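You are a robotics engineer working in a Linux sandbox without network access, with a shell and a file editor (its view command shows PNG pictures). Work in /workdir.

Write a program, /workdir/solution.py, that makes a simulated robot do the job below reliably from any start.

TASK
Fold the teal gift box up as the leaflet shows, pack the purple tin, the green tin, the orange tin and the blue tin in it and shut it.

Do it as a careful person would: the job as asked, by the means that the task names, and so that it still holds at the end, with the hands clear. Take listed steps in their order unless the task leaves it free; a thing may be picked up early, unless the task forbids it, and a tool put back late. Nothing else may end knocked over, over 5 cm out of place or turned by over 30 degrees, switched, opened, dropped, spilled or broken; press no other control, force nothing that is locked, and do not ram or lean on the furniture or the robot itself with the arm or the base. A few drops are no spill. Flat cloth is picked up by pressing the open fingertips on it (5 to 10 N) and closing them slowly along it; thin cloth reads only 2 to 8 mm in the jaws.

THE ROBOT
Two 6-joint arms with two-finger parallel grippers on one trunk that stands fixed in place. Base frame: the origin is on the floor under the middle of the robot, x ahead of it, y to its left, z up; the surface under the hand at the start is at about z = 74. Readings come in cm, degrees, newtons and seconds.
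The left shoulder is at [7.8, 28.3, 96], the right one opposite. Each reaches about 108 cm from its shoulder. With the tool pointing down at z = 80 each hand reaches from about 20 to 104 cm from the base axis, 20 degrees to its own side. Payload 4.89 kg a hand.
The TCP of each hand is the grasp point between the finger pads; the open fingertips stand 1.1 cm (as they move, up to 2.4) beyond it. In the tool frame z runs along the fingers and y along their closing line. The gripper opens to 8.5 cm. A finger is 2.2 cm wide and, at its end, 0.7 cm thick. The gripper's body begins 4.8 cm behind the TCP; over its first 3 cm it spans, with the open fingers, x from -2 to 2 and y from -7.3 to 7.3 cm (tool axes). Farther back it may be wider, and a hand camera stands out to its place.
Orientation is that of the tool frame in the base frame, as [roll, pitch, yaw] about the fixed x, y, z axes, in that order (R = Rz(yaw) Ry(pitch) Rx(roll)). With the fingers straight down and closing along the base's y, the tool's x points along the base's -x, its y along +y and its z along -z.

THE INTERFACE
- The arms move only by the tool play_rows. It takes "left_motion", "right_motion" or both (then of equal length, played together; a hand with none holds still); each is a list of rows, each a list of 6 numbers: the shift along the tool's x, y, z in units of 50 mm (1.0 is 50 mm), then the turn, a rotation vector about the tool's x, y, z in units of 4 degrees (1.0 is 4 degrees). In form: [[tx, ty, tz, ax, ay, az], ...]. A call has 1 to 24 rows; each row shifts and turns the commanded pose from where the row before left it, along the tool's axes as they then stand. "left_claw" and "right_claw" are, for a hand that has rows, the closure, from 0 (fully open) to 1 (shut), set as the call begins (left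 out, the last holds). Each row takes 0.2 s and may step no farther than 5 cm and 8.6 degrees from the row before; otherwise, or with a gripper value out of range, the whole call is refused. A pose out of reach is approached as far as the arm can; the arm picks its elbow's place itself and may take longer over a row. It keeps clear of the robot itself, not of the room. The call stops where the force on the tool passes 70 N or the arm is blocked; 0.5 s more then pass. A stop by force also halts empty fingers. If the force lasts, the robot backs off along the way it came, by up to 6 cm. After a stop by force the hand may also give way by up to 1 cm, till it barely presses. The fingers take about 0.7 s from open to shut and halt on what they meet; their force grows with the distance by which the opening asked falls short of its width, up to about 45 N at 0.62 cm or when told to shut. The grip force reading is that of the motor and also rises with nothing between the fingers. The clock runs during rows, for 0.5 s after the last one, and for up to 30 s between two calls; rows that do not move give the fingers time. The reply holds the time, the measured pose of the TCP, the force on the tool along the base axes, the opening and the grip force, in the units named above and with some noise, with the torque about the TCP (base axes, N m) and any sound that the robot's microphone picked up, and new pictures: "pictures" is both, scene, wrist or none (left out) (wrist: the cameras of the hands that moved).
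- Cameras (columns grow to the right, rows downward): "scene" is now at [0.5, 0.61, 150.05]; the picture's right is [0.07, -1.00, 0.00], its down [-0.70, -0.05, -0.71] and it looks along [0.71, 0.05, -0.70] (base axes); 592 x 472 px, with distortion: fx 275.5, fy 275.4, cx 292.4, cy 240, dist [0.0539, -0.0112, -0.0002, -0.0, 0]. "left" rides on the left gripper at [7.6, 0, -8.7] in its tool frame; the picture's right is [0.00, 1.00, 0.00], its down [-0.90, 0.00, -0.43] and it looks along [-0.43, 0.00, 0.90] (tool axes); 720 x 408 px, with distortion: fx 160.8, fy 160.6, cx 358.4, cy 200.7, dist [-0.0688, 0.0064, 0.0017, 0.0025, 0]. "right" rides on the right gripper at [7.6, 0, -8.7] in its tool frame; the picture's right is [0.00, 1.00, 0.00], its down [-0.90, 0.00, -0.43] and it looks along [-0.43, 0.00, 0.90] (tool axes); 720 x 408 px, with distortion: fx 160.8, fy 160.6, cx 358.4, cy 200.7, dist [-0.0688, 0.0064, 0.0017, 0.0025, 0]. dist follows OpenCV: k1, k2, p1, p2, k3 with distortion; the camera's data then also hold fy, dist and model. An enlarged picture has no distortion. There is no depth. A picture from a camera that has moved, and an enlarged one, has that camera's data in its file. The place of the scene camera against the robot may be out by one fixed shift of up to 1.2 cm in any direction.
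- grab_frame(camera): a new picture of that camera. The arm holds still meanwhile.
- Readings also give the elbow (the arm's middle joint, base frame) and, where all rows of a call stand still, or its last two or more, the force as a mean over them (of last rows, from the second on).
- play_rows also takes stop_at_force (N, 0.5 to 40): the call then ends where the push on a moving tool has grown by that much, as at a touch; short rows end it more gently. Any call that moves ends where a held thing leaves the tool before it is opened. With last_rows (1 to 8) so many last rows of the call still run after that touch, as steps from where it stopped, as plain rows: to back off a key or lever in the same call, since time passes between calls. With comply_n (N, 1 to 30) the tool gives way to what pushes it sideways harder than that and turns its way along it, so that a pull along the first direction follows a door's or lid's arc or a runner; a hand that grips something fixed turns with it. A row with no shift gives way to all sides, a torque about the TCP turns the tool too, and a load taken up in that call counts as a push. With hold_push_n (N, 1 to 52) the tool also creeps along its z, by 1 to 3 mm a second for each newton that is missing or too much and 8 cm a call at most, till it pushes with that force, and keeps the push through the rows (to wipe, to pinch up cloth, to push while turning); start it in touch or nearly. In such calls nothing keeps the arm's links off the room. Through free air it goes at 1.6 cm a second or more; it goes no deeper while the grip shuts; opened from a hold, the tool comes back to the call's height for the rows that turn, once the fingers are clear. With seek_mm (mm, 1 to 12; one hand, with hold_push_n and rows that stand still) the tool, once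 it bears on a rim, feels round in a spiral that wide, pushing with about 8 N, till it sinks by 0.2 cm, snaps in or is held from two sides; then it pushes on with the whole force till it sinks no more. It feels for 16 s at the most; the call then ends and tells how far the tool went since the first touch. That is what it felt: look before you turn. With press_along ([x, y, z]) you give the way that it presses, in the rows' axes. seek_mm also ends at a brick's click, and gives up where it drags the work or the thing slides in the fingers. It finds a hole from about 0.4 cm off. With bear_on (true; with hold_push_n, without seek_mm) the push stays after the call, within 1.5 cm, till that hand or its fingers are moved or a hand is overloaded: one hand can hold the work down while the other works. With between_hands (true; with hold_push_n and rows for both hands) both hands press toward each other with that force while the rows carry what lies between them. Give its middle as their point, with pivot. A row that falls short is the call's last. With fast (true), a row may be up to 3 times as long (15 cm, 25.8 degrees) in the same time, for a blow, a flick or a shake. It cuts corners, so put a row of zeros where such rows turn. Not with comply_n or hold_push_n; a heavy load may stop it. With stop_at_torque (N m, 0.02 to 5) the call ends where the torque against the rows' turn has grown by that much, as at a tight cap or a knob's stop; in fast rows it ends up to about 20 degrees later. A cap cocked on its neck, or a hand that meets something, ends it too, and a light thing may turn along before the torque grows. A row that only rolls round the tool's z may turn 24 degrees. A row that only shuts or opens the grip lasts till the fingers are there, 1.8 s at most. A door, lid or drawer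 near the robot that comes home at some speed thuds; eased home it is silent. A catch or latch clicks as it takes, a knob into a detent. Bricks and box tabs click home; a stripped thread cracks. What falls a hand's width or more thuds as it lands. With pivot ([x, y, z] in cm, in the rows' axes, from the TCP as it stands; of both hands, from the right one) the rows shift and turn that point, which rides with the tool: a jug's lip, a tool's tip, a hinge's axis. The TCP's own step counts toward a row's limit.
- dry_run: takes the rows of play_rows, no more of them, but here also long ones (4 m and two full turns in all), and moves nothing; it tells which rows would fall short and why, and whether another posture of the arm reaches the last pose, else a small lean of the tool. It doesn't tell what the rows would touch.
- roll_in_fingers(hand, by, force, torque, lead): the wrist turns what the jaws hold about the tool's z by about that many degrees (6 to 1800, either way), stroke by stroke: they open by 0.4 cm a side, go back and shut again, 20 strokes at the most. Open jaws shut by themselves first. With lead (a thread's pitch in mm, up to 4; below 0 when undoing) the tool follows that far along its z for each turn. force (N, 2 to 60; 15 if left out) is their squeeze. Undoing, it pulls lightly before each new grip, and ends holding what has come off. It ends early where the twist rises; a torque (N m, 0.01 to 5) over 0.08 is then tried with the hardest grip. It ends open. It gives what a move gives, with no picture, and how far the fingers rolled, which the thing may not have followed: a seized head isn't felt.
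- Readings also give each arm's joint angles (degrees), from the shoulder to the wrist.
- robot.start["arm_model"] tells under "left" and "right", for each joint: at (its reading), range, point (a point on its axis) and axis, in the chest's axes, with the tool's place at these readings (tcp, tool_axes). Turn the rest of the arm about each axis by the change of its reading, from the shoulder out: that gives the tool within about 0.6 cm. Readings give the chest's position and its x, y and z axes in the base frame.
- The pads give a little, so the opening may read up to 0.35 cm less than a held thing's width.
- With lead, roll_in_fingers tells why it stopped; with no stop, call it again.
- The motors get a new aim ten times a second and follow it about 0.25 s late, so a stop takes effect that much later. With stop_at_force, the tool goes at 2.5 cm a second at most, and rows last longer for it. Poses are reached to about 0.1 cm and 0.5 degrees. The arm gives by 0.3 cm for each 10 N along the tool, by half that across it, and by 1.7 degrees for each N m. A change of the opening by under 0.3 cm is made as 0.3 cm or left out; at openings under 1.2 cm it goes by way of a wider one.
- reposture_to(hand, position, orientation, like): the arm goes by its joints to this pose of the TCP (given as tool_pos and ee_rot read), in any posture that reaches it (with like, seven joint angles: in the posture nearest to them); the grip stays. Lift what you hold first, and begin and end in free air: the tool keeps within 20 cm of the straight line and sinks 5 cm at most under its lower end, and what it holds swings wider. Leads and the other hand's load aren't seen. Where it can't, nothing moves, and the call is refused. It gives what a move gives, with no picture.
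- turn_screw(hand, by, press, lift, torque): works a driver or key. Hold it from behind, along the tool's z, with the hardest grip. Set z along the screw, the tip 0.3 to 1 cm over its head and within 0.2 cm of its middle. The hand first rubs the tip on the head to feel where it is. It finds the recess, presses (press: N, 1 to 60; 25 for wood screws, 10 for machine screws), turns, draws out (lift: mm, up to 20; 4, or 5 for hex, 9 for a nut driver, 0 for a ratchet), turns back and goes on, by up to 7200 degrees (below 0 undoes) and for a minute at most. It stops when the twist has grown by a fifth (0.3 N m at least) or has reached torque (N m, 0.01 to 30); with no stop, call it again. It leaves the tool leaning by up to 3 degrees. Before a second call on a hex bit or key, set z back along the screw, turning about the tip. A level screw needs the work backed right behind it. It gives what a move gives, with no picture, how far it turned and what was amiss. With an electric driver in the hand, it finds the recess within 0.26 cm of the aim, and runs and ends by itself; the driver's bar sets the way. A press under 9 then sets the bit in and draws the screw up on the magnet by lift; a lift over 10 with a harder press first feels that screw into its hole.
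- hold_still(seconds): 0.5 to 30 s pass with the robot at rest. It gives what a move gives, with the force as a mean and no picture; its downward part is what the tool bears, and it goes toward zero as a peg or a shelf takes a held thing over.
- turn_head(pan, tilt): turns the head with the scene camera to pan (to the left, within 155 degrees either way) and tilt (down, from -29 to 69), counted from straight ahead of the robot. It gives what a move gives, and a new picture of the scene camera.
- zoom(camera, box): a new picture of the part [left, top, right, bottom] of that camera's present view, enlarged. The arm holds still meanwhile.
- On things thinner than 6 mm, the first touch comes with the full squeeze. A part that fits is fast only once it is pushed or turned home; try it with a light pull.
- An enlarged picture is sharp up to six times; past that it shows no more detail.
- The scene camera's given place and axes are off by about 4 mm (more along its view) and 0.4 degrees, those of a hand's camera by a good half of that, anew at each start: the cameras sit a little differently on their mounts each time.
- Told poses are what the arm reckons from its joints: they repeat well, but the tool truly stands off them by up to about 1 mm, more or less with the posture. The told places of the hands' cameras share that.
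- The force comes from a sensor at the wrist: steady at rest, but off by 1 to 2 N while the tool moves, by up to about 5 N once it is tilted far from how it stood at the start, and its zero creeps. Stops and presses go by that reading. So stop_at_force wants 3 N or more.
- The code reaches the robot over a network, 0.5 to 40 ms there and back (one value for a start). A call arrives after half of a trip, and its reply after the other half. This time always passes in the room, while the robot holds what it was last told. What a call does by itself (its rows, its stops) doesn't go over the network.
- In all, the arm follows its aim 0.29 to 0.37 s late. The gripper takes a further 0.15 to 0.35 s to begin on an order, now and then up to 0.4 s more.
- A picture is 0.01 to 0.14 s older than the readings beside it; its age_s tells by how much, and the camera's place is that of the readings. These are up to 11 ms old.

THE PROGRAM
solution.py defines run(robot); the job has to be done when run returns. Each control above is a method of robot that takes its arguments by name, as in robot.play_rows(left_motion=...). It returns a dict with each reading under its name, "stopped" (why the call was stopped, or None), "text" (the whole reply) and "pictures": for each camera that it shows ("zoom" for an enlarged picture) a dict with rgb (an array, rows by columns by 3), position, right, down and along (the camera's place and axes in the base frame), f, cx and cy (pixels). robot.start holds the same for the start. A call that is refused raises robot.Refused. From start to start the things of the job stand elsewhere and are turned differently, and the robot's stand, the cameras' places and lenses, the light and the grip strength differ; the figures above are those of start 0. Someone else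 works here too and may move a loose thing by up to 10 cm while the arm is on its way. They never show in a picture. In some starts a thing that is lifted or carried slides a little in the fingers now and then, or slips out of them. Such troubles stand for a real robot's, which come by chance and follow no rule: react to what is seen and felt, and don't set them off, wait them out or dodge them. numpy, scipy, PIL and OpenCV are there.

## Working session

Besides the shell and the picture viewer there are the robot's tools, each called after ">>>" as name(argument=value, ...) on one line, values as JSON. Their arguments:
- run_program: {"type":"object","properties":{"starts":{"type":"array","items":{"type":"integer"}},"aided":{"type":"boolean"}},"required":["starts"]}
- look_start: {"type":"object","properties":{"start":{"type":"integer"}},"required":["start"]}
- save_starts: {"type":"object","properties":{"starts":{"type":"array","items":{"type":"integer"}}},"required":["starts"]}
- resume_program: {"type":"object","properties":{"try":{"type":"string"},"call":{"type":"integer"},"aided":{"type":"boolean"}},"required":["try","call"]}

Start 0 reads:
clock: 0.0
left_tool_pos: [63.17, 36.1, 104.66]
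left_ee_rot: [179.9, 0.0, -179.9]
left_ft_force: [0.0, 0.0, 0.0]
left_torque: [0.0, 0.0, 0.0]
left_width: 8.51
left_finger_force: 0.1
left_joint angles: [-7.6, 10.5, 0.0, 92.7, 103.2, 90.1, -7.5]
left_elbow: [13.81, 42.29, 137.81]
right_tool_pos: [54.36, -13.67, 103.9]
right_ee_rot: [180.0, 0.0, -180.0]
right_ft_force: [0.0, 0.0, 0.0]
right_torque: [0.0, 0.0, 0.0]
right_width: 8.51
right_finger_force: 0.1
right_joint angles: [16.5, 8.8, 0.0, 95.9, 104.6, 90.0, 16.6]
right_elbow: [11.99, -39.51, 137.99]
chest position: [0.01, 0.0, 96.0]
chest axes: [[1.0, 0.0, 0.0], [0.0, 1.0, 0.0], [0.0, 0.0, 1.0]]
head pan, tilt: [3.8, 44.5]
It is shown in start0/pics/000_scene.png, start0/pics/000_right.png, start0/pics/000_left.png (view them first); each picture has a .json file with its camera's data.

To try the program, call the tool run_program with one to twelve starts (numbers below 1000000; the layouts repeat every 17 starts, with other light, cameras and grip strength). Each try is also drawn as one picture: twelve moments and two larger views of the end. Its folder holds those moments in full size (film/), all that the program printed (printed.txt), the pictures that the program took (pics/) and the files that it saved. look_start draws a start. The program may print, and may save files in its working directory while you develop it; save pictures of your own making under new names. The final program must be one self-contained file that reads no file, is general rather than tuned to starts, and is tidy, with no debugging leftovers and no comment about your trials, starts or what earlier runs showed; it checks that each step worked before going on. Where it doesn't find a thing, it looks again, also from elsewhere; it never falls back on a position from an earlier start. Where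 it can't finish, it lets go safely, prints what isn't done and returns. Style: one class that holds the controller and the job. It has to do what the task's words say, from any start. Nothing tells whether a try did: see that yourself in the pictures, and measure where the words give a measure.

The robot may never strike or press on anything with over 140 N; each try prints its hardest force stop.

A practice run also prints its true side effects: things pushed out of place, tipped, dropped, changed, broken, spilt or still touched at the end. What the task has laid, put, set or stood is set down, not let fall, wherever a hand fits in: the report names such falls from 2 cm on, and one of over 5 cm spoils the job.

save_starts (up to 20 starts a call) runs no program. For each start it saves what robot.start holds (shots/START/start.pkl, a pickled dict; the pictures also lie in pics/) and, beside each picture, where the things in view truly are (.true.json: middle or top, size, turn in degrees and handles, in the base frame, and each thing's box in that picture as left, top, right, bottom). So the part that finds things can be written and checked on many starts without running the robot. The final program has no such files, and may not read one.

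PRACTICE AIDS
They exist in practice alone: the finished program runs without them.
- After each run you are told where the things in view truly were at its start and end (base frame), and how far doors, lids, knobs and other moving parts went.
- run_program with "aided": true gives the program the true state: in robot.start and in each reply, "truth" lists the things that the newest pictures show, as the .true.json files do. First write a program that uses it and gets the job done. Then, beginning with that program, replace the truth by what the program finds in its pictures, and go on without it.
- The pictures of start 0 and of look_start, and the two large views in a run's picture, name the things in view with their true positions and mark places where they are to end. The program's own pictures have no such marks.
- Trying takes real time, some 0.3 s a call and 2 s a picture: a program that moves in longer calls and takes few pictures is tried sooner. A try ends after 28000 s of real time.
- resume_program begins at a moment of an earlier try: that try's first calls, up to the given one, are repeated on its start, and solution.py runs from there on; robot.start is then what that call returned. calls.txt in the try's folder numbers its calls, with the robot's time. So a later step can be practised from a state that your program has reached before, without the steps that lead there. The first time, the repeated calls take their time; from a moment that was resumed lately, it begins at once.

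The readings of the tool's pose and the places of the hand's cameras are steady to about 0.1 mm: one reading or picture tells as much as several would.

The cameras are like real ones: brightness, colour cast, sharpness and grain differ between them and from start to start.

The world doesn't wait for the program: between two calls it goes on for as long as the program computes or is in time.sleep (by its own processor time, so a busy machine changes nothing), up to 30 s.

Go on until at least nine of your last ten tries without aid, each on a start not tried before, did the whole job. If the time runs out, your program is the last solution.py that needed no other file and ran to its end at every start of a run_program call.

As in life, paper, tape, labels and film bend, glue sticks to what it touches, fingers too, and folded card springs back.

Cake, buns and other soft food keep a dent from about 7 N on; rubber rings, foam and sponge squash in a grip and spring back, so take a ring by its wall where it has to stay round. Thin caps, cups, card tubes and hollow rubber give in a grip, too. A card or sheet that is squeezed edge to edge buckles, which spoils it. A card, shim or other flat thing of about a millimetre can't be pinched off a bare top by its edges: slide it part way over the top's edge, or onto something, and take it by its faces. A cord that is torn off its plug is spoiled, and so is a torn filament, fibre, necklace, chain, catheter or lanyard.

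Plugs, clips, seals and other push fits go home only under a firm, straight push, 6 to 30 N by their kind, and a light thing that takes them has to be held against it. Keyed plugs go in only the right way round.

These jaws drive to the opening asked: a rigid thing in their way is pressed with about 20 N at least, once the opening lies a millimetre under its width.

```bash
cd /workdir && ls -laR . | head -50 && cat start0/pics/*.json; nproc; free -g; python3 -c "import cv2, scipy, numpy; print(cv2.__version__, scipy.__version__, numpy.__version__)"; pip list 2>/dev/null
```

```text
.:
total 16
drwxr-xr-x  4 agent agent 4096 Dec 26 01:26 .
drwxr-xr-x 22 root  root  4096 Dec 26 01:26 ..
drwxr-xr-x  2 agent agent 4096 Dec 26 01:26 pics
drwxr-xr-x  3 agent agent 4096 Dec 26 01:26 start0

./pics:
total 8
drwxr-xr-x 2 agent agent 4096 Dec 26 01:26 .
drwxr-xr-x 4 agent agent 4096 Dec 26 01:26 ..

./start0:
total 12
drwxr-xr-x 3 agent agent 4096 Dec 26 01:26 .
drwxr-xr-x 4 agent agent 4096 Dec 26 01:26 ..
drwxr-xr-x 2 agent agent 4096 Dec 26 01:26 pics

./start0/pics:
total 1276
drwxr-xr-x 2 agent agent   4096 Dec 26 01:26 .
drwxr-xr-x 3 agent agent   4096 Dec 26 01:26 ..
-rw-r--r-- 1 agent agent    269 Jan  1  1970 000_left.json
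-rw-r--r-- 1 agent agent 466465 Jan  1  1970 000_left.png
-rw-r--r-- 1 agent agent    272 Jan  1  1970 000_right.json
-rw-r--r-- 1 agent agent 439777 Jan  1  1970 000_right.png
-rw-r--r-- 1 agent agent    270 Jan  1  1970 000_scene.json
-rw-r--r-- 1 agent agent 374374 Jan  1  1970 000_scene.png
{"position": [55.56, 36.15, 113.3], "right": [-0.0008, 1.0, 0.0011], "down": [0.9027, 0.0003, 0.4302], "along": [0.4302, 0.0014, -0.9027], "f": 160.8, "cx": 358.4, "cy": 200.7, "fy": 160.6, "dist": [-0.0688, 0.0064, 0.0017, 0.0025, 0], "model": "radial", "age_s": 0.03}{"position": [46.75, -13.66, 112.73], "right": [0.0013, 1.0, -0.0004], "down": [0.9023, -0.001, 0.4312], "along": [0.4312, -0.001, -0.9023], "f": 160.8, "cx": 358.4, "cy": 200.7, "fy": 160.6, "dist": [-0.0688, 0.0064, 0.0017, 0.0025, 0], "model": "radial", "age_s": 0.045}{"position": [0.5, 0.61, 150.05], "right": [0.0665, -0.9978, 0.0], "down": [-0.6992, -0.0466, -0.7134], "along": [0.7118, 0.0474, -0.7008], "f": 275.5, "cx": 292.4, "cy": 240.0, "fy": 275.4, "dist": [0.0539, -0.0112, -0.0002, -0.0, 0], "model": "radial", "age_s": 0.017}2
               total        used        free      shared  buff/cache   available
Mem:               3           0           3           0           0           3
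Swap:              0           0           0
4.12.0 1.16.1 2.3.5
```

View /workdir/start0/pics/000_scene.png

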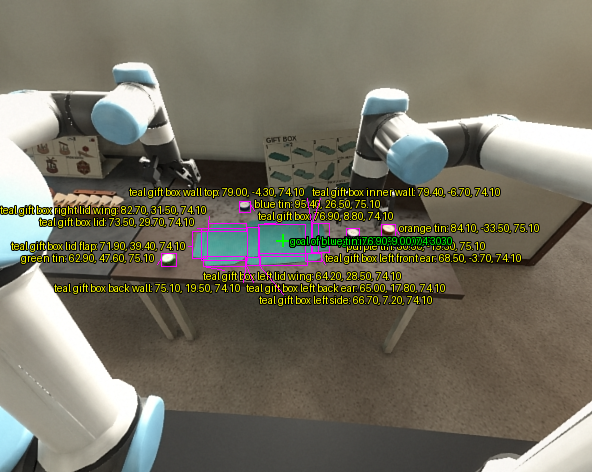

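View /workdir/start0/pics/000_right.png

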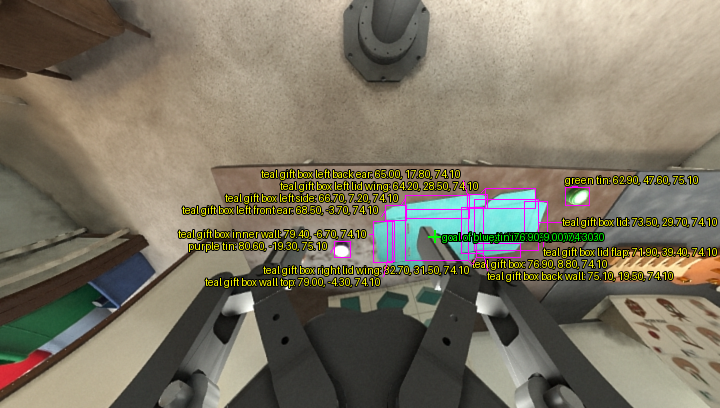

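View /workdir/start0/pics/000_left.png

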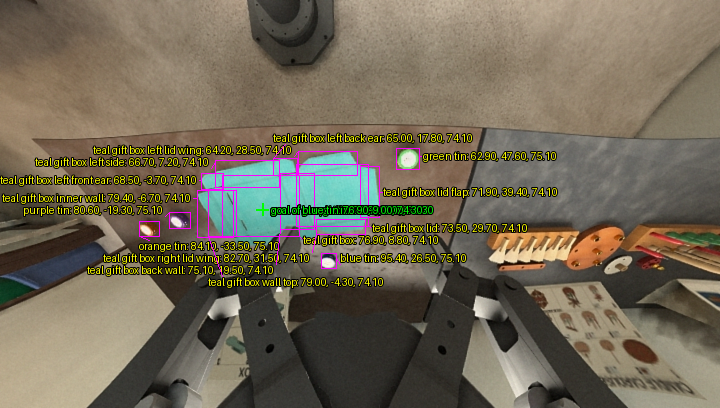

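>>> save_starts(starts=[0,1,2,3,4,5,6,7,8,9,10,11,12,13,14,15,16])

```text
shots/0: start.pkl, pics/000_scene.true.json, pics/000_right.true.json, pics/000_left.true.json
shots/1: start.pkl, pics/000_scene.true.json, pics/000_right.true.json, pics/000_left.true.json
shots/2: start.pkl, pics/000_scene.true.json, pics/000_right.true.json, pics/000_left.true.json
shots/3: start.pkl, pics/000_scene.true.json, pics/000_right.true.json, pics/000_left.true.json
shots/4: start.pkl, pics/000_scene.true.json, pics/000_right.true.json, pics/000_left.true.json
shots/5: start.pkl, pics/000_scene.true.json, pics/000_right.true.json, pics/000_left.true.json
shots/6: start.pkl, pics/000_scene.true.json, pics/000_right.true.json, pics/000_left.true.json
shots/7: start.pkl, pics/000_scene.true.json, pics/000_right.true.json, pics/000_left.true.json
shots/8: start.pkl, pics/000_scene.true.json, pics/000_right.true.json, pics/000_left.true.json
shots/9: start.pkl, pics/000_scene.true.json, pics/000_right.true.json, pics/000_left.true.json
shots/10: start.pkl, pics/000_scene.true.json, pics/000_right.true.json, pics/000_left.true.json
shots/11: start.pkl, pics/000_scene.true.json, pics/000_right.true.json, pics/000_left.true.json
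shots/12: start.pkl, pics/000_scene.true.json, pics/000_right.true.json, pics/000_left.true.json
shots/13: start.pkl, pics/000_scene.true.json, pics/000_right.true.json, pics/000_left.true.json
shots/14: start.pkl, pics/000_scene.true.json, pics/000_right.true.json, pics/000_left.true.json
shots/15: start.pkl, pics/000_scene.true.json, pics/000_right.true.json, pics/000_left.true.json
shots/16: start.pkl, pics/000_scene.true.json, pics/000_right.true.json, pics/000_left.true.json
```

```bash
cd /workdir && cat > solution.py <<'EOF'
import numpy as np, pickle
from PIL import Image
def run(robot):
    s = robot.start
    print({k: (v if k not in ('pictures',) else list(v)) for k, v in s.items()})
    print([m for m in dir(robot) if not m.startswith('_')])
    r = robot.zoom(camera='scene', box=[255,125,365,200])
    print(r['text'])
    r = robot.zoom(camera='scene', box=[180,190,340,310])
    r = robot.zoom(camera='left', box=[190,130,390,260])
EOF
```

```text
(no output)
```

>>> run_program(starts=[0], aided=true)

```text
start 0: the program ran to its end; ended at 0 s after 3 calls; force stops 0; side effects: none; picture: runs/002_start0/film.png
truly, at the start (base frame, cm): teal gift box middle [76.9, 8.8, 74.1], turned 9.0 degrees; purple tin middle [80.6, -19.3, 75.1], turned -122.0 degrees; teal gift box inside top [76.9, 9.0, 74.3], turned 9.0 degrees; green tin middle [62.9, 47.6, 75.1], turned 110.0 degrees; orange tin middle [84.1, -33.5, 75.1], turned 47.0 degrees; blue tin middle [95.4, 26.5, 75.1], turned 107.0 degrees; teal gift box left lid wing middle [64.2, 28.5, 74.1], turned to 0.0 degrees (shut 90.0, open 0.0); teal gift box lid flap middle [71.9, 39.4, 74.1], turned to 0.0 degrees (shut 90.0, open 0.0); teal gift box lid middle [73.5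, 29.7, 74.1], turned to 0.0 degrees (shut 90.0, open 0.0); teal gift box left front ear middle [68.5, -3.7, 74.1], turned to -0.0 degrees (shut 90.0, open 0.0); teal gift box left back ear middle [65.0, 17.8, 74.1], turned to 0.0 degrees (shut 90.0, open 0.0); teal gift box right lid wing middle [82.7, 31.5, 74.1], turned to 0.0 degrees (shut 90.0, open 0.0); teal gift box back wall middle [75.1, 19.5, 74.1], turned to -0.0 degrees (shut 90.0, open 0.0); teal gift box left side middle [66.7, 7.2, 74.1], turned to 0.0 degrees (shut 90.0, open 0.0); teal gift box inner wall middle [79.4, -6.7, 74.1], turned to 0.0 degrees (shut 90.0, open 0.0); teal gift box wall top middle [79.0, -4.3, 74.1], turned to 0.0 degrees (shut 90.0, open 0.0)
truly, at the end (base frame, cm): teal gift box middle [76.9, 8.8, 74.1], turned 9.0 degrees; purple tin middle [80.6, -19.3, 75.1], turned -122.0 degrees; teal gift box inside top [76.9, 9.0, 74.3], turned 9.0 degrees; green tin middle [62.9, 47.6, 75.1], turned 110.0 degrees; orange tin middle [84.1, -33.5, 75.1], turned 47.0 degrees; blue tin middle [95.4, 26.5, 75.1], turned 107.0 degrees; teal gift box left lid wing middle [64.2, 28.5, 74.1], turned to 0.0 degrees (shut 90.0, open 0.0); teal gift box lid flap middle [71.9, 39.4, 74.1], turned to 0.0 degrees (shut 90.0, open 0.0); teal gift box lid middle [73.5, 29.7, 74.1], turned to 0.0 degrees (shut 90.0, open 0.0); teal gift box left front ear middle [68.5, -3.7, 74.1], turned to -0.0 degrees (shut 90.0, open 0.0); teal gift box left back ear middle [65.0, 17.8, 74.1], turned to 0.0 degrees (shut 90.0, open 0.0); teal gift box right lid wing middle [82.7, 31.5, 74.1], turned to 0.0 degrees (shut 90.0, open 0.0); teal gift box back wall middle [75.1, 19.5, 74.1], turned to -0.0 degrees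 (shut 90.0, open 0.0); teal gift box left side middle [66.7, 7.2, 74.1], turned to 0.0 degrees (shut 90.0, open 0.0); teal gift box inner wall middle [79.4, -6.7, 74.1], turned to 0.0 degrees (shut 90.0, open 0.0); teal gift box wall top middle [79.0, -4.3, 74.1], turned to 0.0 degrees (shut 90.0, open 0.0)
truly, parts that move: teal gift box left lid wing turns from 90 (shut) to 0 (open) degrees: 0 at the start, 0 to 0 on the way, 0 at the end; teal gift box lid flap turns from 90 (shut) to 0 (open) degrees: 0 at the start, 0 to 0 on the way, 0 at the end; teal gift box lid turns from 90 (shut) to 0 (open) degrees: 0 at the start, 0 to 0 on the way, 0 at the end; teal gift box left front ear turns from 90 (shut) to 0 (open) degrees: -0 at the start, -0 to -0 on the way, -0 at the end; teal gift box left back ear turns from 90 (shut) to 0 (open) degrees: 0 at the start, 0 to 0 on the way, 0 at the end; teal gift box right lid wing turns from 90 (shut) to 0 (open) degrees: 0 at the start, 0 to 0 on the way, 0 at the end; teal gift box back wall turns from 90 (shut) to 0 (open) degrees: -0 at the start, -0 to -0 on the way, -0 at the end; teal gift box left side turns from 90 (shut) to 0 (open) degrees: 0 at the start, 0 to 0 on the way, 0 at the end
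[90.0, 0.0]}, {'name': 'teal gift box right lid wing', 'centre': [82.7, 31.5, 74.1], 'handles': [[83.5, 32.6, 74.1]], 'moves': 'turns', 'axis': [0.16, -0.99, 0.0], 'pivot': [81.1, 30.9, 74.1], 'now': 0.0, 'shut_open': [90.0, 0.0]}, {'name': 'teal gift box back wall', 'centre': [75.1, 19.5, 74.1], 'moves': 'turns', 'axis': [0.99, 0.16, 0.0], 'pivot': [75.5, 17.4, 74.1], 'now': -0.0, 'shut_open': [90.0, 0.0]}, {'name': 'teal gift box left side', 'centre': [66.7, 7.2, 74.1], 'moves': 'turns', 'axis': [-0.16, 0.99, 0.0], 'pivot': [68.9, 7.5, 74.1], 'now': 0.0, 'shut_open': [90.0, 0.0]}, {'name': 'teal gift box inner wall', 'centre': [79.4, -6.7, 74.1], 'handles': [[79.7, -8.0, 74.1]], 'moves': 'turns', 'axis': [-0.99, -0.16, 0.0], 'pivot': [79.1, -4.6, 74.1], 'now': 0.0, 'shut_open': [90.0, 0.0]}, {'name': 'teal gift box wall top', 'centre': [79.0, -4.3, 74.1], 'moves': 'turns', 'axis': [-0.99, -0.16, 0.0], 'pivot': [79.0, -4.0, 74.1], 'now': 0.0, 'shut_open': [90.0, 0.0]}], 'pictures': ['scene', 'right', 'left'], 'arm_model': {'left': {'at': [-7.57, 10.49, 0.0, 92.7, 103.17, 90.07, -7.47], 'range': [[-170.0, 170.0], [-95.0, 112.0], [0.0, 0.0], [2.0, 164.0], [-66.0, 273.0], [-170.0, 170.0], [-175.0, 175.0]], 'point': [[6.0, 42.0, 0.0], [7.82, 28.32, 0.0], [7.82, 28.32, 0.0], [13.76, 42.33, 41.79], [51.6, 47.35, 32.84], [53.27, 34.76, 32.84], [63.18, 36.09, 22.84]], 'axis': [[0.0, 0.0, -1.0], [-0.1317, 0.9913, 0.0], [0.0, 0.0, 0.0], [-0.1317, 0.9913, 0.0], [0.1317, -0.9913, 0.0], [0.9913, 0.1317, -0.0004], [0.0006, -0.0011, 1.0]], 'slides': [False, False, False, False, False, False, False], 'tcp': [63.17, 36.11, 8.63], 'tool_axes': [[-1.0, -0.0017, 0.0006], [-0.0017, 1.0, 0.0011], [-0.0006, 0.0011, -1.0]]}, 'right': {'at': [16.53, 8.77, 0.0, 95.85, 104.65, 90.01, 16.56], 'range':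 [[-170.0, 170.0], [-95.0, 112.0], [0.0, 0.0], [2.0, 164.0], [-66.0, 273.0], [-170.0, 170.0], [-175.0, 175.0]], 'point': [[6.0, -42.0, 0.0], [2.07, -28.77, 0.0], [2.07, -28.77, 0.0], [12.02, -39.48, 42.0], [48.38, -28.69, 32.1], [44.76, -16.52, 32.1], [54.35, -13.67, 22.11]], 'axis': [[0.0, 0.0, 1.0], [-0.2846, 0.9587, 0.0], [0.0, 0.0, 0.0], [-0.2846, 0.9587, 0.0], [0.2846, -0.9587, 0.0], [-0.9587, -0.2846, -0.0004], [0.0004, -0.0001, -1.0]], 'slides': [False, False, False, False, False, False, False], 'tcp': [54.36, -13.67, 7.9], 'tool_axes': [[-1.0, 0.0004, -0.0004], [0.0004, 1.0, -0.0001], [0.0004, -0.0001, -1.0]]}}}
['Refused', 'start']
5.40 times; it has an f, cx and cy of its own
```

```bash
cd /workdir && ls -R runs | head -40; cat runs/002_start0/printed.txt | head -c 7000; echo; cat runs/002_start0/calls.txt; python3 -c "
import json
print(json.dumps(json.load(open('shots/0/pics/000_scene.true.json'))))"
```

```text
runs:
002_start0

runs/002_start0:
calls.txt
film
film.png
pics
printed.txt
solution.py

runs/002_start0/film:
00_0s.png
01_0s.png
02_0s.png
03_0s.png
04_0s.png
05_0s.png
06_0s.png
07_0s.png
08_0s.png
09_0s.png
10_0s.png
11_0s.png

runs/002_start0/pics:
000_left.json
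000_left.png
000_right.json
000_right.png
000_scene.json
000_scene.png
001_zoom.json
001_zoom.png
002_zoom.json
002_zoom.png
003_zoom.json
003_zoom.png
{'stopped': None, 'text': 'clock: 0.0\nleft_tool_pos: [63.17, 36.1, 104.66]\nleft_ee_rot: [179.9, 0.0, -179.9]\nleft_ft_force: [0.0, 0.0, 0.0]\nleft_torque: [0.0, 0.0, 0.0]\nleft_width: 8.51\nleft_finger_force: 0.1\nleft_joint angles: [-7.6, 10.5, 0.0, 92.7, 103.2, 90.1, -7.5]\nleft_elbow: [13.81, 42.29, 137.81]\nright_tool_pos: [54.36, -13.67, 103.9]\nright_ee_rot: [180.0, 0.0, -180.0]\nright_ft_force: [0.0, 0.0, 0.0]\nright_torque: [0.0, 0.0, 0.0]\nright_width: 8.51\nright_finger_force: 0.1\nright_joint angles: [16.5, 8.8, 0.0, 95.9, 104.6, 90.0, 16.6]\nright_elbow: [11.99, -39.51, 137.99]\nchest position: [0.01, 0.0, 96.0]\nchest axes: [[1.0, 0.0, 0.0], [0.0, 1.0, 0.0], [0.0, 0.0, 1.0]]\nhead pan, tilt: [3.8, 44.5]', 'clock': 0.0, 'left_tool_pos': [63.17, 36.1, 104.66], 'left_ee_rot': [179.9, 0.0, -179.9], 'left_ft_force': [0.0, 0.0, 0.0], 'left_torque': [0.0, 0.0, 0.0], 'left_width': 8.51, 'left_finger_force': 0.1, 'left_joint angles': [-7.6, 10.5, 0.0, 92.7, 103.2, 90.1, -7.5], 'left_elbow': [13.81, 42.29, 137.81], 'right_tool_pos': [54.36, -13.67, 103.9], 'right_ee_rot': [180.0, 0.0, -180.0], 'right_ft_force': [0.0, 0.0, 0.0], 'right_torque': [0.0, 0.0, 0.0], 'right_width': 8.51, 'right_finger_force': 0.1, 'right_joint angles': [16.5, 8.8, 0.0, 95.9, 104.6, 90.0, 16.6], 'right_elbow': [11.99, -39.51, 137.99], 'chest position': [0.01, 0.0, 96.0], 'chest axes': [[1.0, 0.0, 0.0], [0.0, 1.0, 0.0], [0.0, 0.0, 1.0]], 'head pan, tilt': [3.8, 44.5], 'truth': [{'name': 'teal gift box', 'centre': [76.9, 8.8, 74.1], 'size': [16.3, 17.3, 0.3], 'yaw': 9.0, 'tilt': 0, 'foot_top_z': [74.0, 74.3]}, {'name': 'purple tin', 'centre':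 [80.6, -19.3, 75.1], 'size': [4.6, 4.6, 2.2], 'yaw': -122.0, 'tilt': 0, 'foot_top_z': [74.0, 76.2]}, {'name': 'teal gift box inside', 'top': [76.9, 9.0, 74.3], 'size': [13.6, 13.6], 'yaw': 9.0}, {'name': 'green tin', 'centre': [62.9, 47.6, 75.1], 'size': [4.6, 4.6, 2.2], 'yaw': 110.0, 'tilt': 0, 'foot_top_z': [74.0, 76.2]}, {'name': 'orange tin', 'centre': [84.1, -33.5, 75.1], 'size': [4.6, 4.6, 2.2], 'yaw': 47.0, 'tilt': 0, 'foot_top_z': [74.0, 76.2]}, {'name': 'blue tin', 'centre': [95.4, 26.5, 75.1], 'size': [4.6, 4.6, 2.2], 'yaw': 107.0, 'tilt': 0, 'foot_top_z': [74.0, 76.2]}, {'name': 'teal gift box left lid wing', 'centre': [64.2, 28.5, 74.1], 'handles': [[63.0, 29.2, 74.1]], 'moves': 'turns', 'axis': [-0.16, 0.99, 0.0], 'pivot': [65.9, 28.4, 74.1], 'now': 0.0, 'shut_open': [90.0, 0.0]}, {'name': 'teal gift box lid flap', 'centre': [71.9, 39.4, 74.1], 'handles': [[71.7, 40.4, 74.1]], 'moves': 'turns', 'axis': [0.99, 0.16, 0.0], 'pivot': [72.2, 37.7, 74.1], 'now': 0.0, 'shut_open': [90.0, 0.0]}, {'name': 'teal gift box lid', 'centre': [73.5, 29.7, 74.1], 'moves': 'turns', 'axis': [0.99, 0.16, 0.0], 'pivot': [74.8, 21.6, 74.1], 'now': 0.0, 'shut_open': [90.0, 0.0]}, {'name': 'teal gift box left front ear', 'centre': [68.5, -3.7, 74.1], 'handles': [[69.7, -5.6, 74.1]], 'moves': 'turns', 'axis': [-0.99, -0.16, 0.0], 'pivot': [68.0, -1.1, 74.1], 'now': -0.0, 'shut_open': [90.0, 0.0]}, {'name': 'teal gift box left back ear', 'centre': [65.0, 17.8, 74.1], 'handles': [[65.6, 19.7, 74.1]], 'moves': 'turns', 'axis': [0.99, 0.16, 0.0], 'pivot': [65.3, 15.4, 74.1], 'now': 0.0, 'shut_open': [90.0, 0.0]}, {'name': 'teal gift box right lid wing', 'centre': [82.7, 31.5, 74.1], 'handles': [[83.5, 32.6, 74.1]], 'moves': 'turns', 'axis': [0.16, -0.99, 0.0], 'pivot': [81.1, 30.9, 74.1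], 'now': 0.0, 'shut_open': [90.0, 0.0]}, {'name': 'teal gift box back wall', 'centre': [75.1, 19.5, 74.1], 'moves': 'turns', 'axis': [0.99, 0.16, 0.0], 'pivot': [75.5, 17.4, 74.1], 'now': -0.0, 'shut_open': [90.0, 0.0]}, {'name': 'teal gift box left side', 'centre': [66.7, 7.2, 74.1], 'moves': 'turns', 'axis': [-0.16, 0.99, 0.0], 'pivot': [68.9, 7.5, 74.1], 'now': 0.0, 'shut_open': [90.0, 0.0]}, {'name': 'teal gift box inner wall', 'centre': [79.4, -6.7, 74.1], 'handles': [[79.7, -8.0, 74.1]], 'moves': 'turns', 'axis': [-0.99, -0.16, 0.0], 'pivot': [79.1, -4.6, 74.1], 'now': 0.0, 'shut_open': [90.0, 0.0]}, {'name': 'teal gift box wall top', 'centre': [79.0, -4.3, 74.1], 'moves': 'turns', 'axis': [-0.99, -0.16, 0.0], 'pivot': [79.0, -4.0, 74.1], 'now': 0.0, 'shut_open': [90.0, 0.0]}], 'pictures': ['scene', 'right', 'left'], 'arm_model': {'left': {'at': [-7.57, 10.49, 0.0, 92.7, 103.17, 90.07, -7.47], 'range': [[-170.0, 170.0], [-95.0, 112.0], [0.0, 0.0], [2.0, 164.0], [-66.0, 273.0], [-170.0, 170.0], [-175.0, 175.0]], 'point': [[6.0, 42.0, 0.0], [7.82, 28.32, 0.0], [7.82, 28.32, 0.0], [13.76, 42.33, 41.79], [51.6, 47.35, 32.84], [53.27, 34.76, 32.84], [63.18, 36.09, 22.84]], 'axis': [[0.0, 0.0, -1.0], [-0.1317, 0.9913, 0.0], [0.0, 0.0, 0.0], [-0.1317, 0.9913, 0.0], [0.1317, -0.9913, 0.0], [0.9913, 0.1317, -0.0004], [0.0006, -0.0011, 1.0]], 'slides': [False, False, False, False, False, False, False], 'tcp': [63.17, 36.11, 8.63], 'tool_axes': [[-1.0, -0.0017, 0.0006], [-0.0017, 1.0, 0.0011], [-0.0006, 0.0011, -1.0]]}, 'right': {'at': [16.53, 8.77, 0.0, 95.85, 104.65, 90.01, 16.56], 'range': [[-170.0, 170.0], [-95.0, 112.0], [0.0, 0.0], [2.0, 164.0], [-66.0, 273.0], [-170.0, 170.0], [-175.0, 175.0]], 'point': [[6.0, -42.0, 0.0], [2.07, -28.77, 0.0], [2.07, -28.77, 0.0], [12.02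, -39.48, 42.0], [48.38, -28.69, 32.1], [44.76, -16.52, 32.1], [54.35, -13.67, 22.11]], 'axis': [[0.0, 0.0, 1.0], [-0.2846, 0.9587, 0.0], [0.0, 0.0, 0.0], [-0.2846, 0.9587, 0.0], [0.2846, -0.9587, 0.0], [-0.9587, -0.2846, -0.0004], [0.0004, -0.0001, -1.0]], 'slides': [False, False, False, False, False, False, False], 'tcp': [54.36, -13.67, 7.9], 'tool_axes': [[-1.0, 0.0004, -0.0004], [0.0004, 1.0, -0.0001], [0.0004, -0.0001, -1.0]]}}}
['Refused', 'start']
5.40 times; it has an f, cx and cy of its own

1 0.0 s zoom
2 0.1 s zoom
3 0.1 s zoom
{"time_s": 0.0, "things": [{"name": "teal gift box", "centre": [76.9, 8.8, 74.1], "size": [16.3, 17.3, 0.3], "yaw": 9.0, "tilt": 0, "foot_top_z": [74.0, 74.3], "box": [258, 224, 305, 256]}, {"name": "purple tin", "centre": [80.6, -19.3, 75.1], "size": [4.6, 4.6, 2.2], "yaw": -122.0, "tilt": 0, "foot_top_z": [74.0, 76.2], "box": [346, 228, 359, 240]}, {"name": "teal gift box inside", "top": [76.9, 9.0, 74.3], "size": [13.6, 13.6], "yaw": 9.0}, {"name": "green tin", "centre": [62.9, 47.6, 75.1], "size": [4.6, 4.6, 2.2], "yaw": 110.0, "tilt": 0, "foot_top_z": [74.0, 76.2], "box": [161, 253, 176, 266]}, {"name": "orange tin", "centre": [84.1, -33.5, 75.1], "size": [4.6, 4.6, 2.2], "yaw": 47.0, "tilt": 0, "foot_top_z": [74.0, 76.2], "box": [381, 224, 395, 236]}, {"name": "blue tin", "centre": [95.4, 26.5, 75.1], "size": [4.6, 4.6, 2.2], "yaw": 107.0, "tilt": 0, "foot_top_z": [74.0, 76.2], "box": [239, 201, 250, 212]}, {"name": "teal gift box left lid wing", "centre": [64.2, 28.5, 74.1], "handles": [[63.0, 29.2, 74.1]], "moves": "turns", "axis": [-0.16, 0.99, 0.0], "pivot": [65.9, 28.4, 74.1], "now": 0.0, "shut_open": [90.0, 0.0], "box": [203, 256, 245, 266]}, {"name": "teal gift box lid flap", "centre": [71.9, 39.4, 74.1], "handles": [[71.7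, 40.4, 74.1]], "moves": "turns", "axis": [0.99, 0.16, 0.0], "pivot": [72.2, 37.7, 74.1], "now": 0.0, "shut_open": [90.0, 0.0], "box": [192, 231, 207, 258]}, {"name": "teal gift box lid", "centre": [73.5, 29.7, 74.1], "moves": "turns", "axis": [0.99, 0.16, 0.0], "pivot": [74.8, 21.6, 74.1], "now": 0.0, "shut_open": [90.0, 0.0], "box": [201, 228, 247, 260]}, {"name": "teal gift box left front ear", "centre": [68.5, -3.7, 74.1], "handles": [[69.7, -5.6, 74.1]], "moves": "turns", "axis": [-0.99, -0.16, 0.0], "pivot": [68.0, -1.1, 74.1], "now": -0.0, "shut_open": [90.0, 0.0], "box": [305, 253, 321, 261]}, {"name": "teal gift box left back ear", "centre": [65.0, 17.8, 74.1], "handles": [[65.6, 19.7, 74.1]], "moves": "turns", "axis": [0.99, 0.16, 0.0], "pivot": [65.3, 15.4, 74.1], "now": 0.0, "shut_open": [90.0, 0.0], "box": [246, 257, 260, 265]}, {"name": "teal gift box right lid wing", "centre": [82.7, 31.5, 74.1], "handles": [[83.5, 32.6, 74.1]], "moves": "turns", "axis": [0.16, -0.99, 0.0], "pivot": [81.1, 30.9, 74.1], "now": 0.0, "shut_open": [90.0, 0.0], "box": [208, 223, 246, 231]}, {"name": "teal gift box back wall", "centre": [75.1, 19.5, 74.1], "moves": "turns", "axis": [0.99, 0.16, 0.0], "pivot": [75.5, 17.4, 74.1], "now": -0.0, "shut_open": [90.0, 0.0], "box": [247, 227, 259, 257]}, {"name": "teal gift box left side", "centre": [66.7, 7.2, 74.1], "moves": "turns", "axis": [-0.16, 0.99, 0.0], "pivot": [68.9, 7.5, 74.1], "now": 0.0, "shut_open": [90.0, 0.0], "box": [259, 253, 307, 265]}, {"name": "teal gift box inner wall", "centre": [79.4, -6.7, 74.1], "handles": [[79.7, -8.0, 74.1]], "moves": "turns", "axis": [-0.99, -0.16, 0.0], "pivot": [79.1, -4.6, 74.1], "now": 0.0, "shut_open": [90.0, 0.0], "box": [312, 223, 329, 252]}, {"name": "teal gift box wall top", "centre":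 [79.0, -4.3, 74.1], "moves": "turns", "axis": [-0.99, -0.16, 0.0], "pivot": [79.0, -4.0, 74.1], "now": 0.0, "shut_open": [90.0, 0.0], "box": [311, 223, 318, 252]}]}
```

View /workdir/runs/002_start0/pics/001_zoom.png

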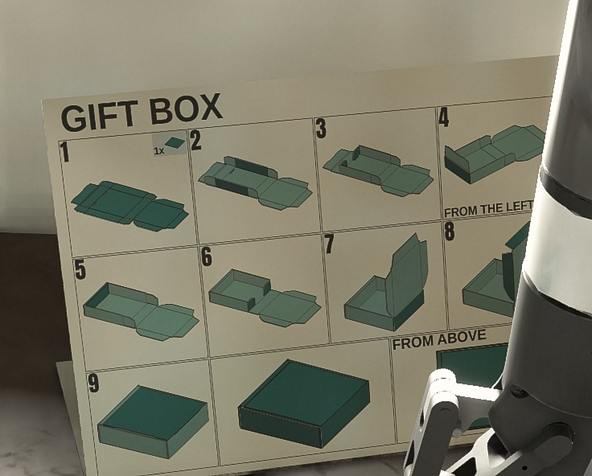

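View /workdir/runs/002_start0/pics/002_zoom.png

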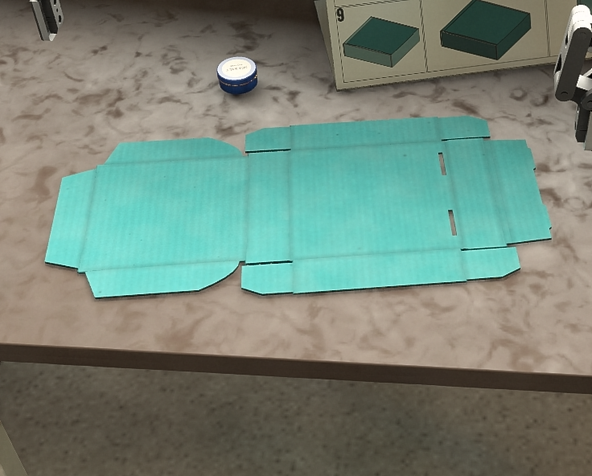

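View /workdir/runs/002_start0/pics/003_zoom.png

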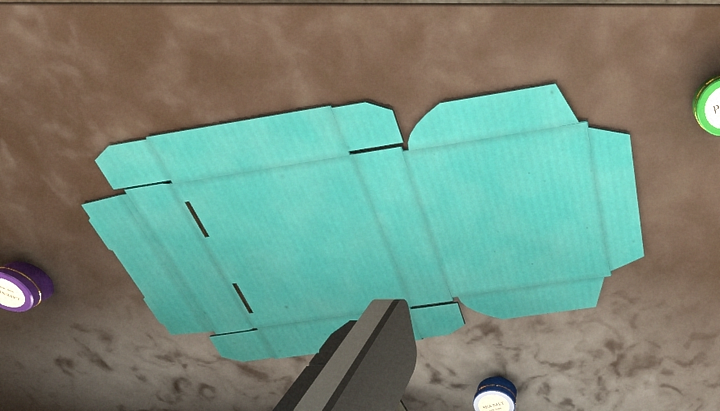

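View /workdir/runs/002_start0/film.png

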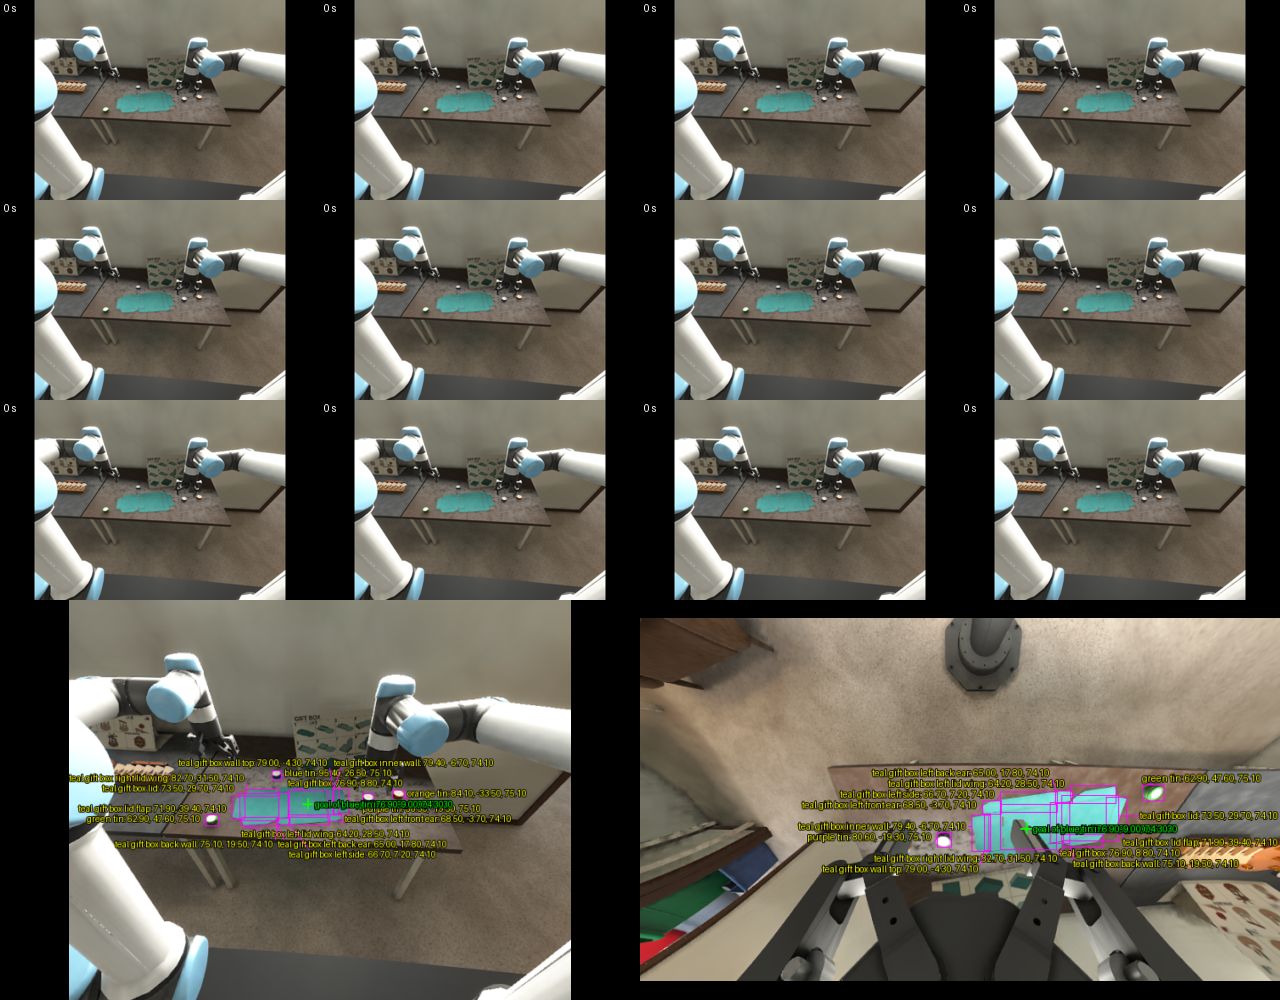

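```bash
cd /workdir && ls shots/1 shots/1/pics; python3 - <<'EOF'
import json, pickle, numpy as np
from PIL import Image
for s in range(17):
    T={}
    for c in ['scene','left','right']:
        for t in json.load(open(f'shots/{s}/pics/000_{c}.true.json'))['things']:
            T[t['name']]=t
    st=pickle.load(open(f'shots/{s}/start.pkl','rb'))
    print(s, st['left_tool_pos'], st['right_tool_pos'], st['chest position'], st['head pan, tilt'])
    for n,t in T.items():
        if 'moves' not in t:
            print('   ',n, t.get('centre',t.get('top')), t['size'], t['yaw'], t.get('foot_top_z'))
ims=[Image.open(f'shots/{s}/pics/000_scene.png').crop((100,80,500,380)) for s in range(17)]
W=Image.new('RGB',(1600,1500))
for i,im in enumerate(ims): W.paste(im,((i%4)*400,(i//4)*300))
W.save('pics/all_scene.png')
EOF
```

```text
shots/1:
pics
start.pkl

shots/1/pics:
000_left.json
000_left.png
000_left.true.json
000_right.json
000_right.png
000_right.true.json
000_scene.json
000_scene.png
000_scene.true.json
0 [63.17, 36.1, 104.66] [54.36, -13.67, 103.9] [0.01, 0.0, 96.0] [3.8, 44.5]
    teal gift box [76.9, 8.8, 74.1] [16.3, 17.3, 0.3] 9.0 [74.0, 74.3]
    purple tin [80.6, -19.3, 75.1] [4.6, 4.6, 2.2] -122.0 [74.0, 76.2]
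    teal gift box inside [76.9, 9.0, 74.3] [13.6, 13.6] 9.0 None
    green tin [62.9, 47.6, 75.1] [4.6, 4.6, 2.2] 110.0 [74.0, 76.2]
    orange tin [84.1, -33.5, 75.1] [4.6, 4.6, 2.2] 47.0 [74.0, 76.2]
    blue tin [95.4, 26.5, 75.1] [4.6, 4.6, 2.2] 107.0 [74.0, 76.2]
1 [57.68, 16.98, 105.94] [57.89, -33.72, 104.65] [0.01, -0.0, 95.99] [0.9, 46.1]
    teal gift box [76.1, -11.7, 74.1] [16.3, 17.3, 0.3] 32.0 [74.0, 74.3]
    purple tin [70.3, -37.5, 75.1] [4.6, 4.6, 2.2] 18.0 [74.0, 76.2]
    teal gift box inside [76.0, -11.6, 74.3] [13.6, 13.6] 32.0 None
    green tin [75.3, 31.8, 75.1] [4.6, 4.6, 2.2] 126.0 [74.0, 76.2]
    orange tin [71.9, -46.3, 75.1] [4.6, 4.6, 2.2] -160.0 [74.0, 76.2]
    blue tin [79.3, 22.1, 75.1] [4.6, 4.6, 2.2] -129.0 [74.0, 76.2]
2 [56.93, 19.49, 106.3] [58.51, -25.77, 100.28] [0.01, -0.01, 96.0] [0.3, 36.3]
    teal gift box [74.0, -7.3, 74.1] [16.3, 17.3, 0.3] -22.0 [74.0, 74.3]
    purple tin [88.2, -24.9, 75.1] [4.6, 4.6, 2.2] -138.0 [74.0, 76.2]
    teal gift box inside [74.0, -7.1, 74.3] [13.6, 13.6] -22.0 None
    green tin [65.0, 29.0, 75.1] [4.6, 4.6, 2.2] 8.0 [74.0, 76.2]
    orange tin [77.4, -37.9, 75.1] [4.6, 4.6, 2.2] -88.0 [74.0, 76.2]
    blue tin [74.0, 30.8, 75.1] [4.6, 4.6, 2.2] 146.0 [74.0, 76.2]
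3 [65.76, 27.87, 99.24] [56.36, -27.37, 104.64] [0.0, 0.0, 96.01] [-1.4, 47.4]
    teal gift box [71.8, -8.5, 74.1] [16.3, 17.3, 0.3] -13.0 [74.0, 74.3]
    purple tin [61.8, -35.0, 75.1] [4.6, 4.6, 2.2] 94.0 [74.0, 76.2]
    teal gift box inside [71.8, -8.3, 74.3] [13.6, 13.6] -13.0 None
    green tin [78.5, 32.1, 75.1] [4.6, 4.6, 2.2] -63.0 [74.0, 76.2]
    orange tin [86.6, -34.6, 75.1] [4.6, 4.6, 2.2] -85.0 [74.0, 76.2]
    blue tin [89.0, 24.0, 75.1] [4.6, 4.6, 2.2] -32.0 [74.0, 76.2]
4 [70.49, 36.13, 99.9] [62.16, -34.75, 105.68] [0.01, -0.02, 95.99] [0.0, 43.9]
    teal gift box [77.3, -8.7, 74.1] [16.3, 17.3, 0.3] -1.0 [74.0, 74.3]
    purple tin [77.5, -34.3, 75.1] [4.6, 4.6, 2.2] -49.0 [74.0, 76.2]
    teal gift box inside [77.3, -8.5, 74.3] [13.6, 13.6] -1.0 None
    green tin [66.2, 30.1, 75.1] [4.6, 4.6, 2.2] 141.0 [74.0, 76.2]
    orange tin [91.8, -32.4, 75.1] [4.6, 4.6, 2.2] -51.0 [74.0, 76.2]
    blue tin [75.7, 42.9, 75.1] [4.6, 4.6, 2.2] -109.0 [74.0, 76.2]
5 [61.94, 17.49, 99.36] [69.43, -35.74, 99.51] [0.0, -0.0, 95.99] [-4.4, 44.6]
    teal gift box [70.0, -7.3, 74.1] [16.3, 17.3, 0.3] 25.0 [74.0, 74.3]
    purple tin [94.2, -32.9, 75.1] [4.6, 4.6, 2.2] -11.0 [74.0, 76.2]
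    teal gift box inside [69.9, -7.1, 74.3] [13.6, 13.6] 25.0 None
    green tin [82.4, 14.9, 75.1] [4.6, 4.6, 2.2] 61.0 [74.0, 76.2]
    orange tin [77.0, -38.0, 75.1] [4.6, 4.6, 2.2] -150.0 [74.0, 76.2]
    blue tin [74.1, 25.6, 75.1] [4.6, 4.6, 2.2] -112.0 [74.0, 76.2]
6 [51.82, 21.38, 107.96] [63.3, -25.13, 104.38] [-0.0, -0.01, 96.0] [2.5, 34.8]
    teal gift box [75.9, -8.5, 74.1] [16.3, 17.3, 0.3] -12.0 [74.0, 74.3]
    purple tin [87.0, -31.4, 75.1] [4.6, 4.6, 2.2] 160.0 [74.0, 76.2]
    teal gift box inside [75.9, -8.3, 74.3] [13.6, 13.6] -12.0 None
    green tin [78.2, 30.9, 75.1] [4.6, 4.6, 2.2] -116.0 [74.0, 76.2]
    orange tin [81.7, -48.0, 75.1] [4.6, 4.6, 2.2] 165.0 [74.0, 76.2]
    blue tin [89.3, 31.8, 75.1] [4.6, 4.6, 2.2] -173.0 [74.0, 76.2]
7 [56.43, 37.13, 98.99] [60.67, -24.83, 105.48] [0.01, 0.02, 96.01] [-1.0, 47.4]
    teal gift box [73.6, 7.1, 74.1] [16.3, 17.3, 0.3] -48.0 [74.0, 74.3]
    purple tin [68.8, -32.4, 75.1] [4.6, 4.6, 2.2] -25.0 [74.0, 76.2]
    teal gift box inside [73.7, 7.2, 74.3] [13.6, 13.6] -48.0 None
    green tin [74.9, 33.3, 75.1] [4.6, 4.6, 2.2] -111.0 [74.0, 76.2]
    orange tin [73.7, -17.5, 75.1] [4.6, 4.6, 2.2] 115.0 [74.0, 76.2]
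    blue tin [87.8, 41.2, 75.1] [4.6, 4.6, 2.2] -176.0 [74.0, 76.2]
8 [61.58, 15.83, 101.76] [51.69, -31.72, 100.04] [0.02, 0.01, 96.0] [2.8, 36.3]
    teal gift box [79.2, -15.4, 74.1] [16.3, 17.3, 0.3] 22.0 [74.0, 74.3]
    purple tin [68.2, -38.1, 75.1] [4.6, 4.6, 2.2] -109.0 [74.0, 76.2]
    teal gift box inside [79.1, -15.3, 74.3] [13.6, 13.6] 22.0 None
    green tin [70.5, 23.7, 75.1] [4.6, 4.6, 2.2] 29.0 [74.0, 76.2]
    orange tin [93.5, -38.6, 75.1] [4.6, 4.6, 2.2] -25.0 [74.0, 76.2]
    blue tin [81.1, 29.7, 75.1] [4.6, 4.6, 2.2] 25.0 [74.0, 76.2]
9 [53.79, 15.8, 105.5] [58.92, -30.6, 101.99] [0.0, -0.01, 95.99] [-2.0, 43.0]
    teal gift box [73.8, 3.3, 74.1] [16.3, 17.3, 0.3] 172.0 [74.0, 74.3]
    purple tin [80.6, -37.0, 75.1] [4.6, 4.6, 2.2] 118.0 [74.0, 76.2]
    teal gift box inside [73.8, 3.1, 74.3] [13.6, 13.6] 172.0 None
    green tin [77.3, 30.3, 75.1] [4.6, 4.6, 2.2] -110.0 [74.0, 76.2]
    orange tin [68.4, -39.8, 75.1] [4.6, 4.6, 2.2] 86.0 [74.0, 76.2]
    blue tin [95.5, 27.4, 75.1] [4.6, 4.6, 2.2] -130.0 [74.0, 76.2]
10 [51.66, 21.77, 101.83] [53.17, -28.6, 101.65] [0.0, 0.0, 96.01] [-4.2, 39.7]
    teal gift box [74.5, -9.8, 74.1] [16.3, 17.3, 0.3] 9.0 [74.0, 74.3]
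    purple tin [76.1, -33.7, 75.1] [4.6, 4.6, 2.2] -42.0 [74.0, 76.2]
    teal gift box inside [74.5, -9.6, 74.3] [13.6, 13.6] 9.0 None
    green tin [87.7, 28.7, 75.1] [4.6, 4.6, 2.2] 72.0 [74.0, 76.2]
    orange tin [87.8, -34.6, 75.1] [4.6, 4.6, 2.2] 175.0 [74.0, 76.2]
    blue tin [90.6, 18.8, 75.1] [4.6, 4.6, 2.2] -74.0 [74.0, 76.2]
11 [67.02, 29.85, 107.66] [59.74, -35.43, 103.57] [-0.01, 0.0, 96.02] [-4.2, 47.5]
    teal gift box [78.5, -9.0, 74.1] [16.3, 17.3, 0.3] 14.0 [74.0, 74.3]
    purple tin [81.8, -32.9, 75.1] [4.6, 4.6, 2.2] 172.0 [74.0, 76.2]
    teal gift box inside [78.4, -8.8, 74.3] [13.6, 13.6] 14.0 None
    green tin [71.9, 29.7, 75.1] [4.6, 4.6, 2.2] 26.0 [74.0, 76.2]
    orange tin [73.7, -35.7, 75.1] [4.6, 4.6, 2.2] 120.0 [74.0, 76.2]
    blue tin [88.8, 32.5, 75.1] [4.6, 4.6, 2.2] 161.0 [74.0, 76.2]
12 [58.08, 13.77, 102.28] [50.38, -40.07, 104.49] [0.0, -0.0, 96.01] [-14.4, 39.9]
    teal gift box [76.9, -22.6, 74.1] [16.3, 17.3, 0.3] -2.0 [74.0, 74.3]
    purple tin [64.6, -40.5, 75.1] [4.6, 4.6, 2.2] 178.0 [74.0, 76.2]
    teal gift box inside [76.9, -22.4, 74.3] [13.6, 13.6] -2.0 None
    green tin [85.1, 28.3, 75.1] [4.6, 4.6, 2.2] -171.0 [74.0, 76.2]
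    orange tin [88.0, -47.3, 75.1] [4.6, 4.6, 2.2] 124.0 [74.0, 76.2]
    blue tin [68.3, 15.5, 75.1] [4.6, 4.6, 2.2] -41.0 [74.0, 76.2]
13 [54.35, 26.46, 104.2] [59.69, -17.36, 104.75] [0.0, -0.01, 95.99] [16.5, 38.0]
    teal gift box [75.9, 4.2, 74.1] [16.3, 17.3, 0.3] -13.0 [74.0, 74.3]
    purple tin [68.2, -19.3, 75.1] [4.6, 4.6, 2.2] 40.0 [74.0, 76.2]
    teal gift box inside [76.0, 4.4, 74.3] [13.6, 13.6] -13.0 None
    green tin [84.0, 48.2, 75.1] [4.6, 4.6, 2.2] 36.0 [74.0, 76.2]
    orange tin [76.5, -24.8, 75.1] [4.6, 4.6, 2.2] 121.0 [74.0, 76.2]
    blue tin [71.9, 40.9, 75.1] [4.6, 4.6, 2.2] -109.0 [74.0, 76.2]
14 [50.86, 23.59, 107.74] [58.1, -15.64, 102.56] [-0.02, -0.01, 96.0] [-4.7, 35.5]
    teal gift box [75.7, 4.3, 74.1] [16.3, 17.3, 0.3] 177.0 [74.0, 74.3]
    purple tin [92.6, -24.8, 75.1] [4.6, 4.6, 2.2] -34.0 [74.0, 76.2]
    teal gift box inside [75.7, 4.1, 74.3] [13.6, 13.6] 177.0 None
    green tin [82.5, 43.5, 75.1] [4.6, 4.6, 2.2] -1.0 [74.0, 76.2]
    orange tin [67.3, -34.9, 75.1] [4.6, 4.6, 2.2] 80.0 [74.0, 76.2]
    blue tin [69.4, 31.8, 75.1] [4.6, 4.6, 2.2] -151.0 [74.0, 76.2]
15 [67.87, 31.77, 97.74] [61.76, -32.64, 100.77] [-0.01, 0.01, 95.99] [-3.5, 45.9]
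    teal gift box [71.6, -4.7, 74.1] [16.3, 17.3, 0.3] 37.0 [74.0, 74.3]
    purple tin [64.9, -29.1, 75.1] [4.6, 4.6, 2.2] 61.0 [74.0, 76.2]
    teal gift box inside [71.5, -4.5, 74.3] [13.6, 13.6] 37.0 None
    green tin [91.0, 31.1, 75.1] [4.6, 4.6, 2.2] 63.0 [74.0, 76.2]
    orange tin [85.3, -32.2, 75.1] [4.6, 4.6, 2.2] -41.0 [74.0, 76.2]
    blue tin [74.8, 23.5, 75.1] [4.6, 4.6, 2.2] 157.0 [74.0, 76.2]
16 [60.68, 32.77, 102.07] [68.12, -23.36, 100.79] [0.0, 0.01, 96.0] [2.5, 44.7]
    teal gift box [72.5, 7.2, 74.1] [16.3, 17.3, 0.3] 86.0 [74.0, 74.3]
    purple tin [65.1, -11.7, 75.1] [4.6, 4.6, 2.2] 47.0 [74.0, 76.2]
    teal gift box inside [72.4, 7.2, 74.3] [13.6, 13.6] 86.0 None
    green tin [89.9, 27.4, 75.1] [4.6, 4.6, 2.2] 61.0 [74.0, 76.2]
    orange tin [57.3, -17.6, 75.1] [4.6, 4.6, 2.2] 119.0 [74.0, 76.2]
    blue tin [104.9, 23.8, 75.1] [4.6, 4.6, 2.2] 132.0 [74.0, 76.2]
```

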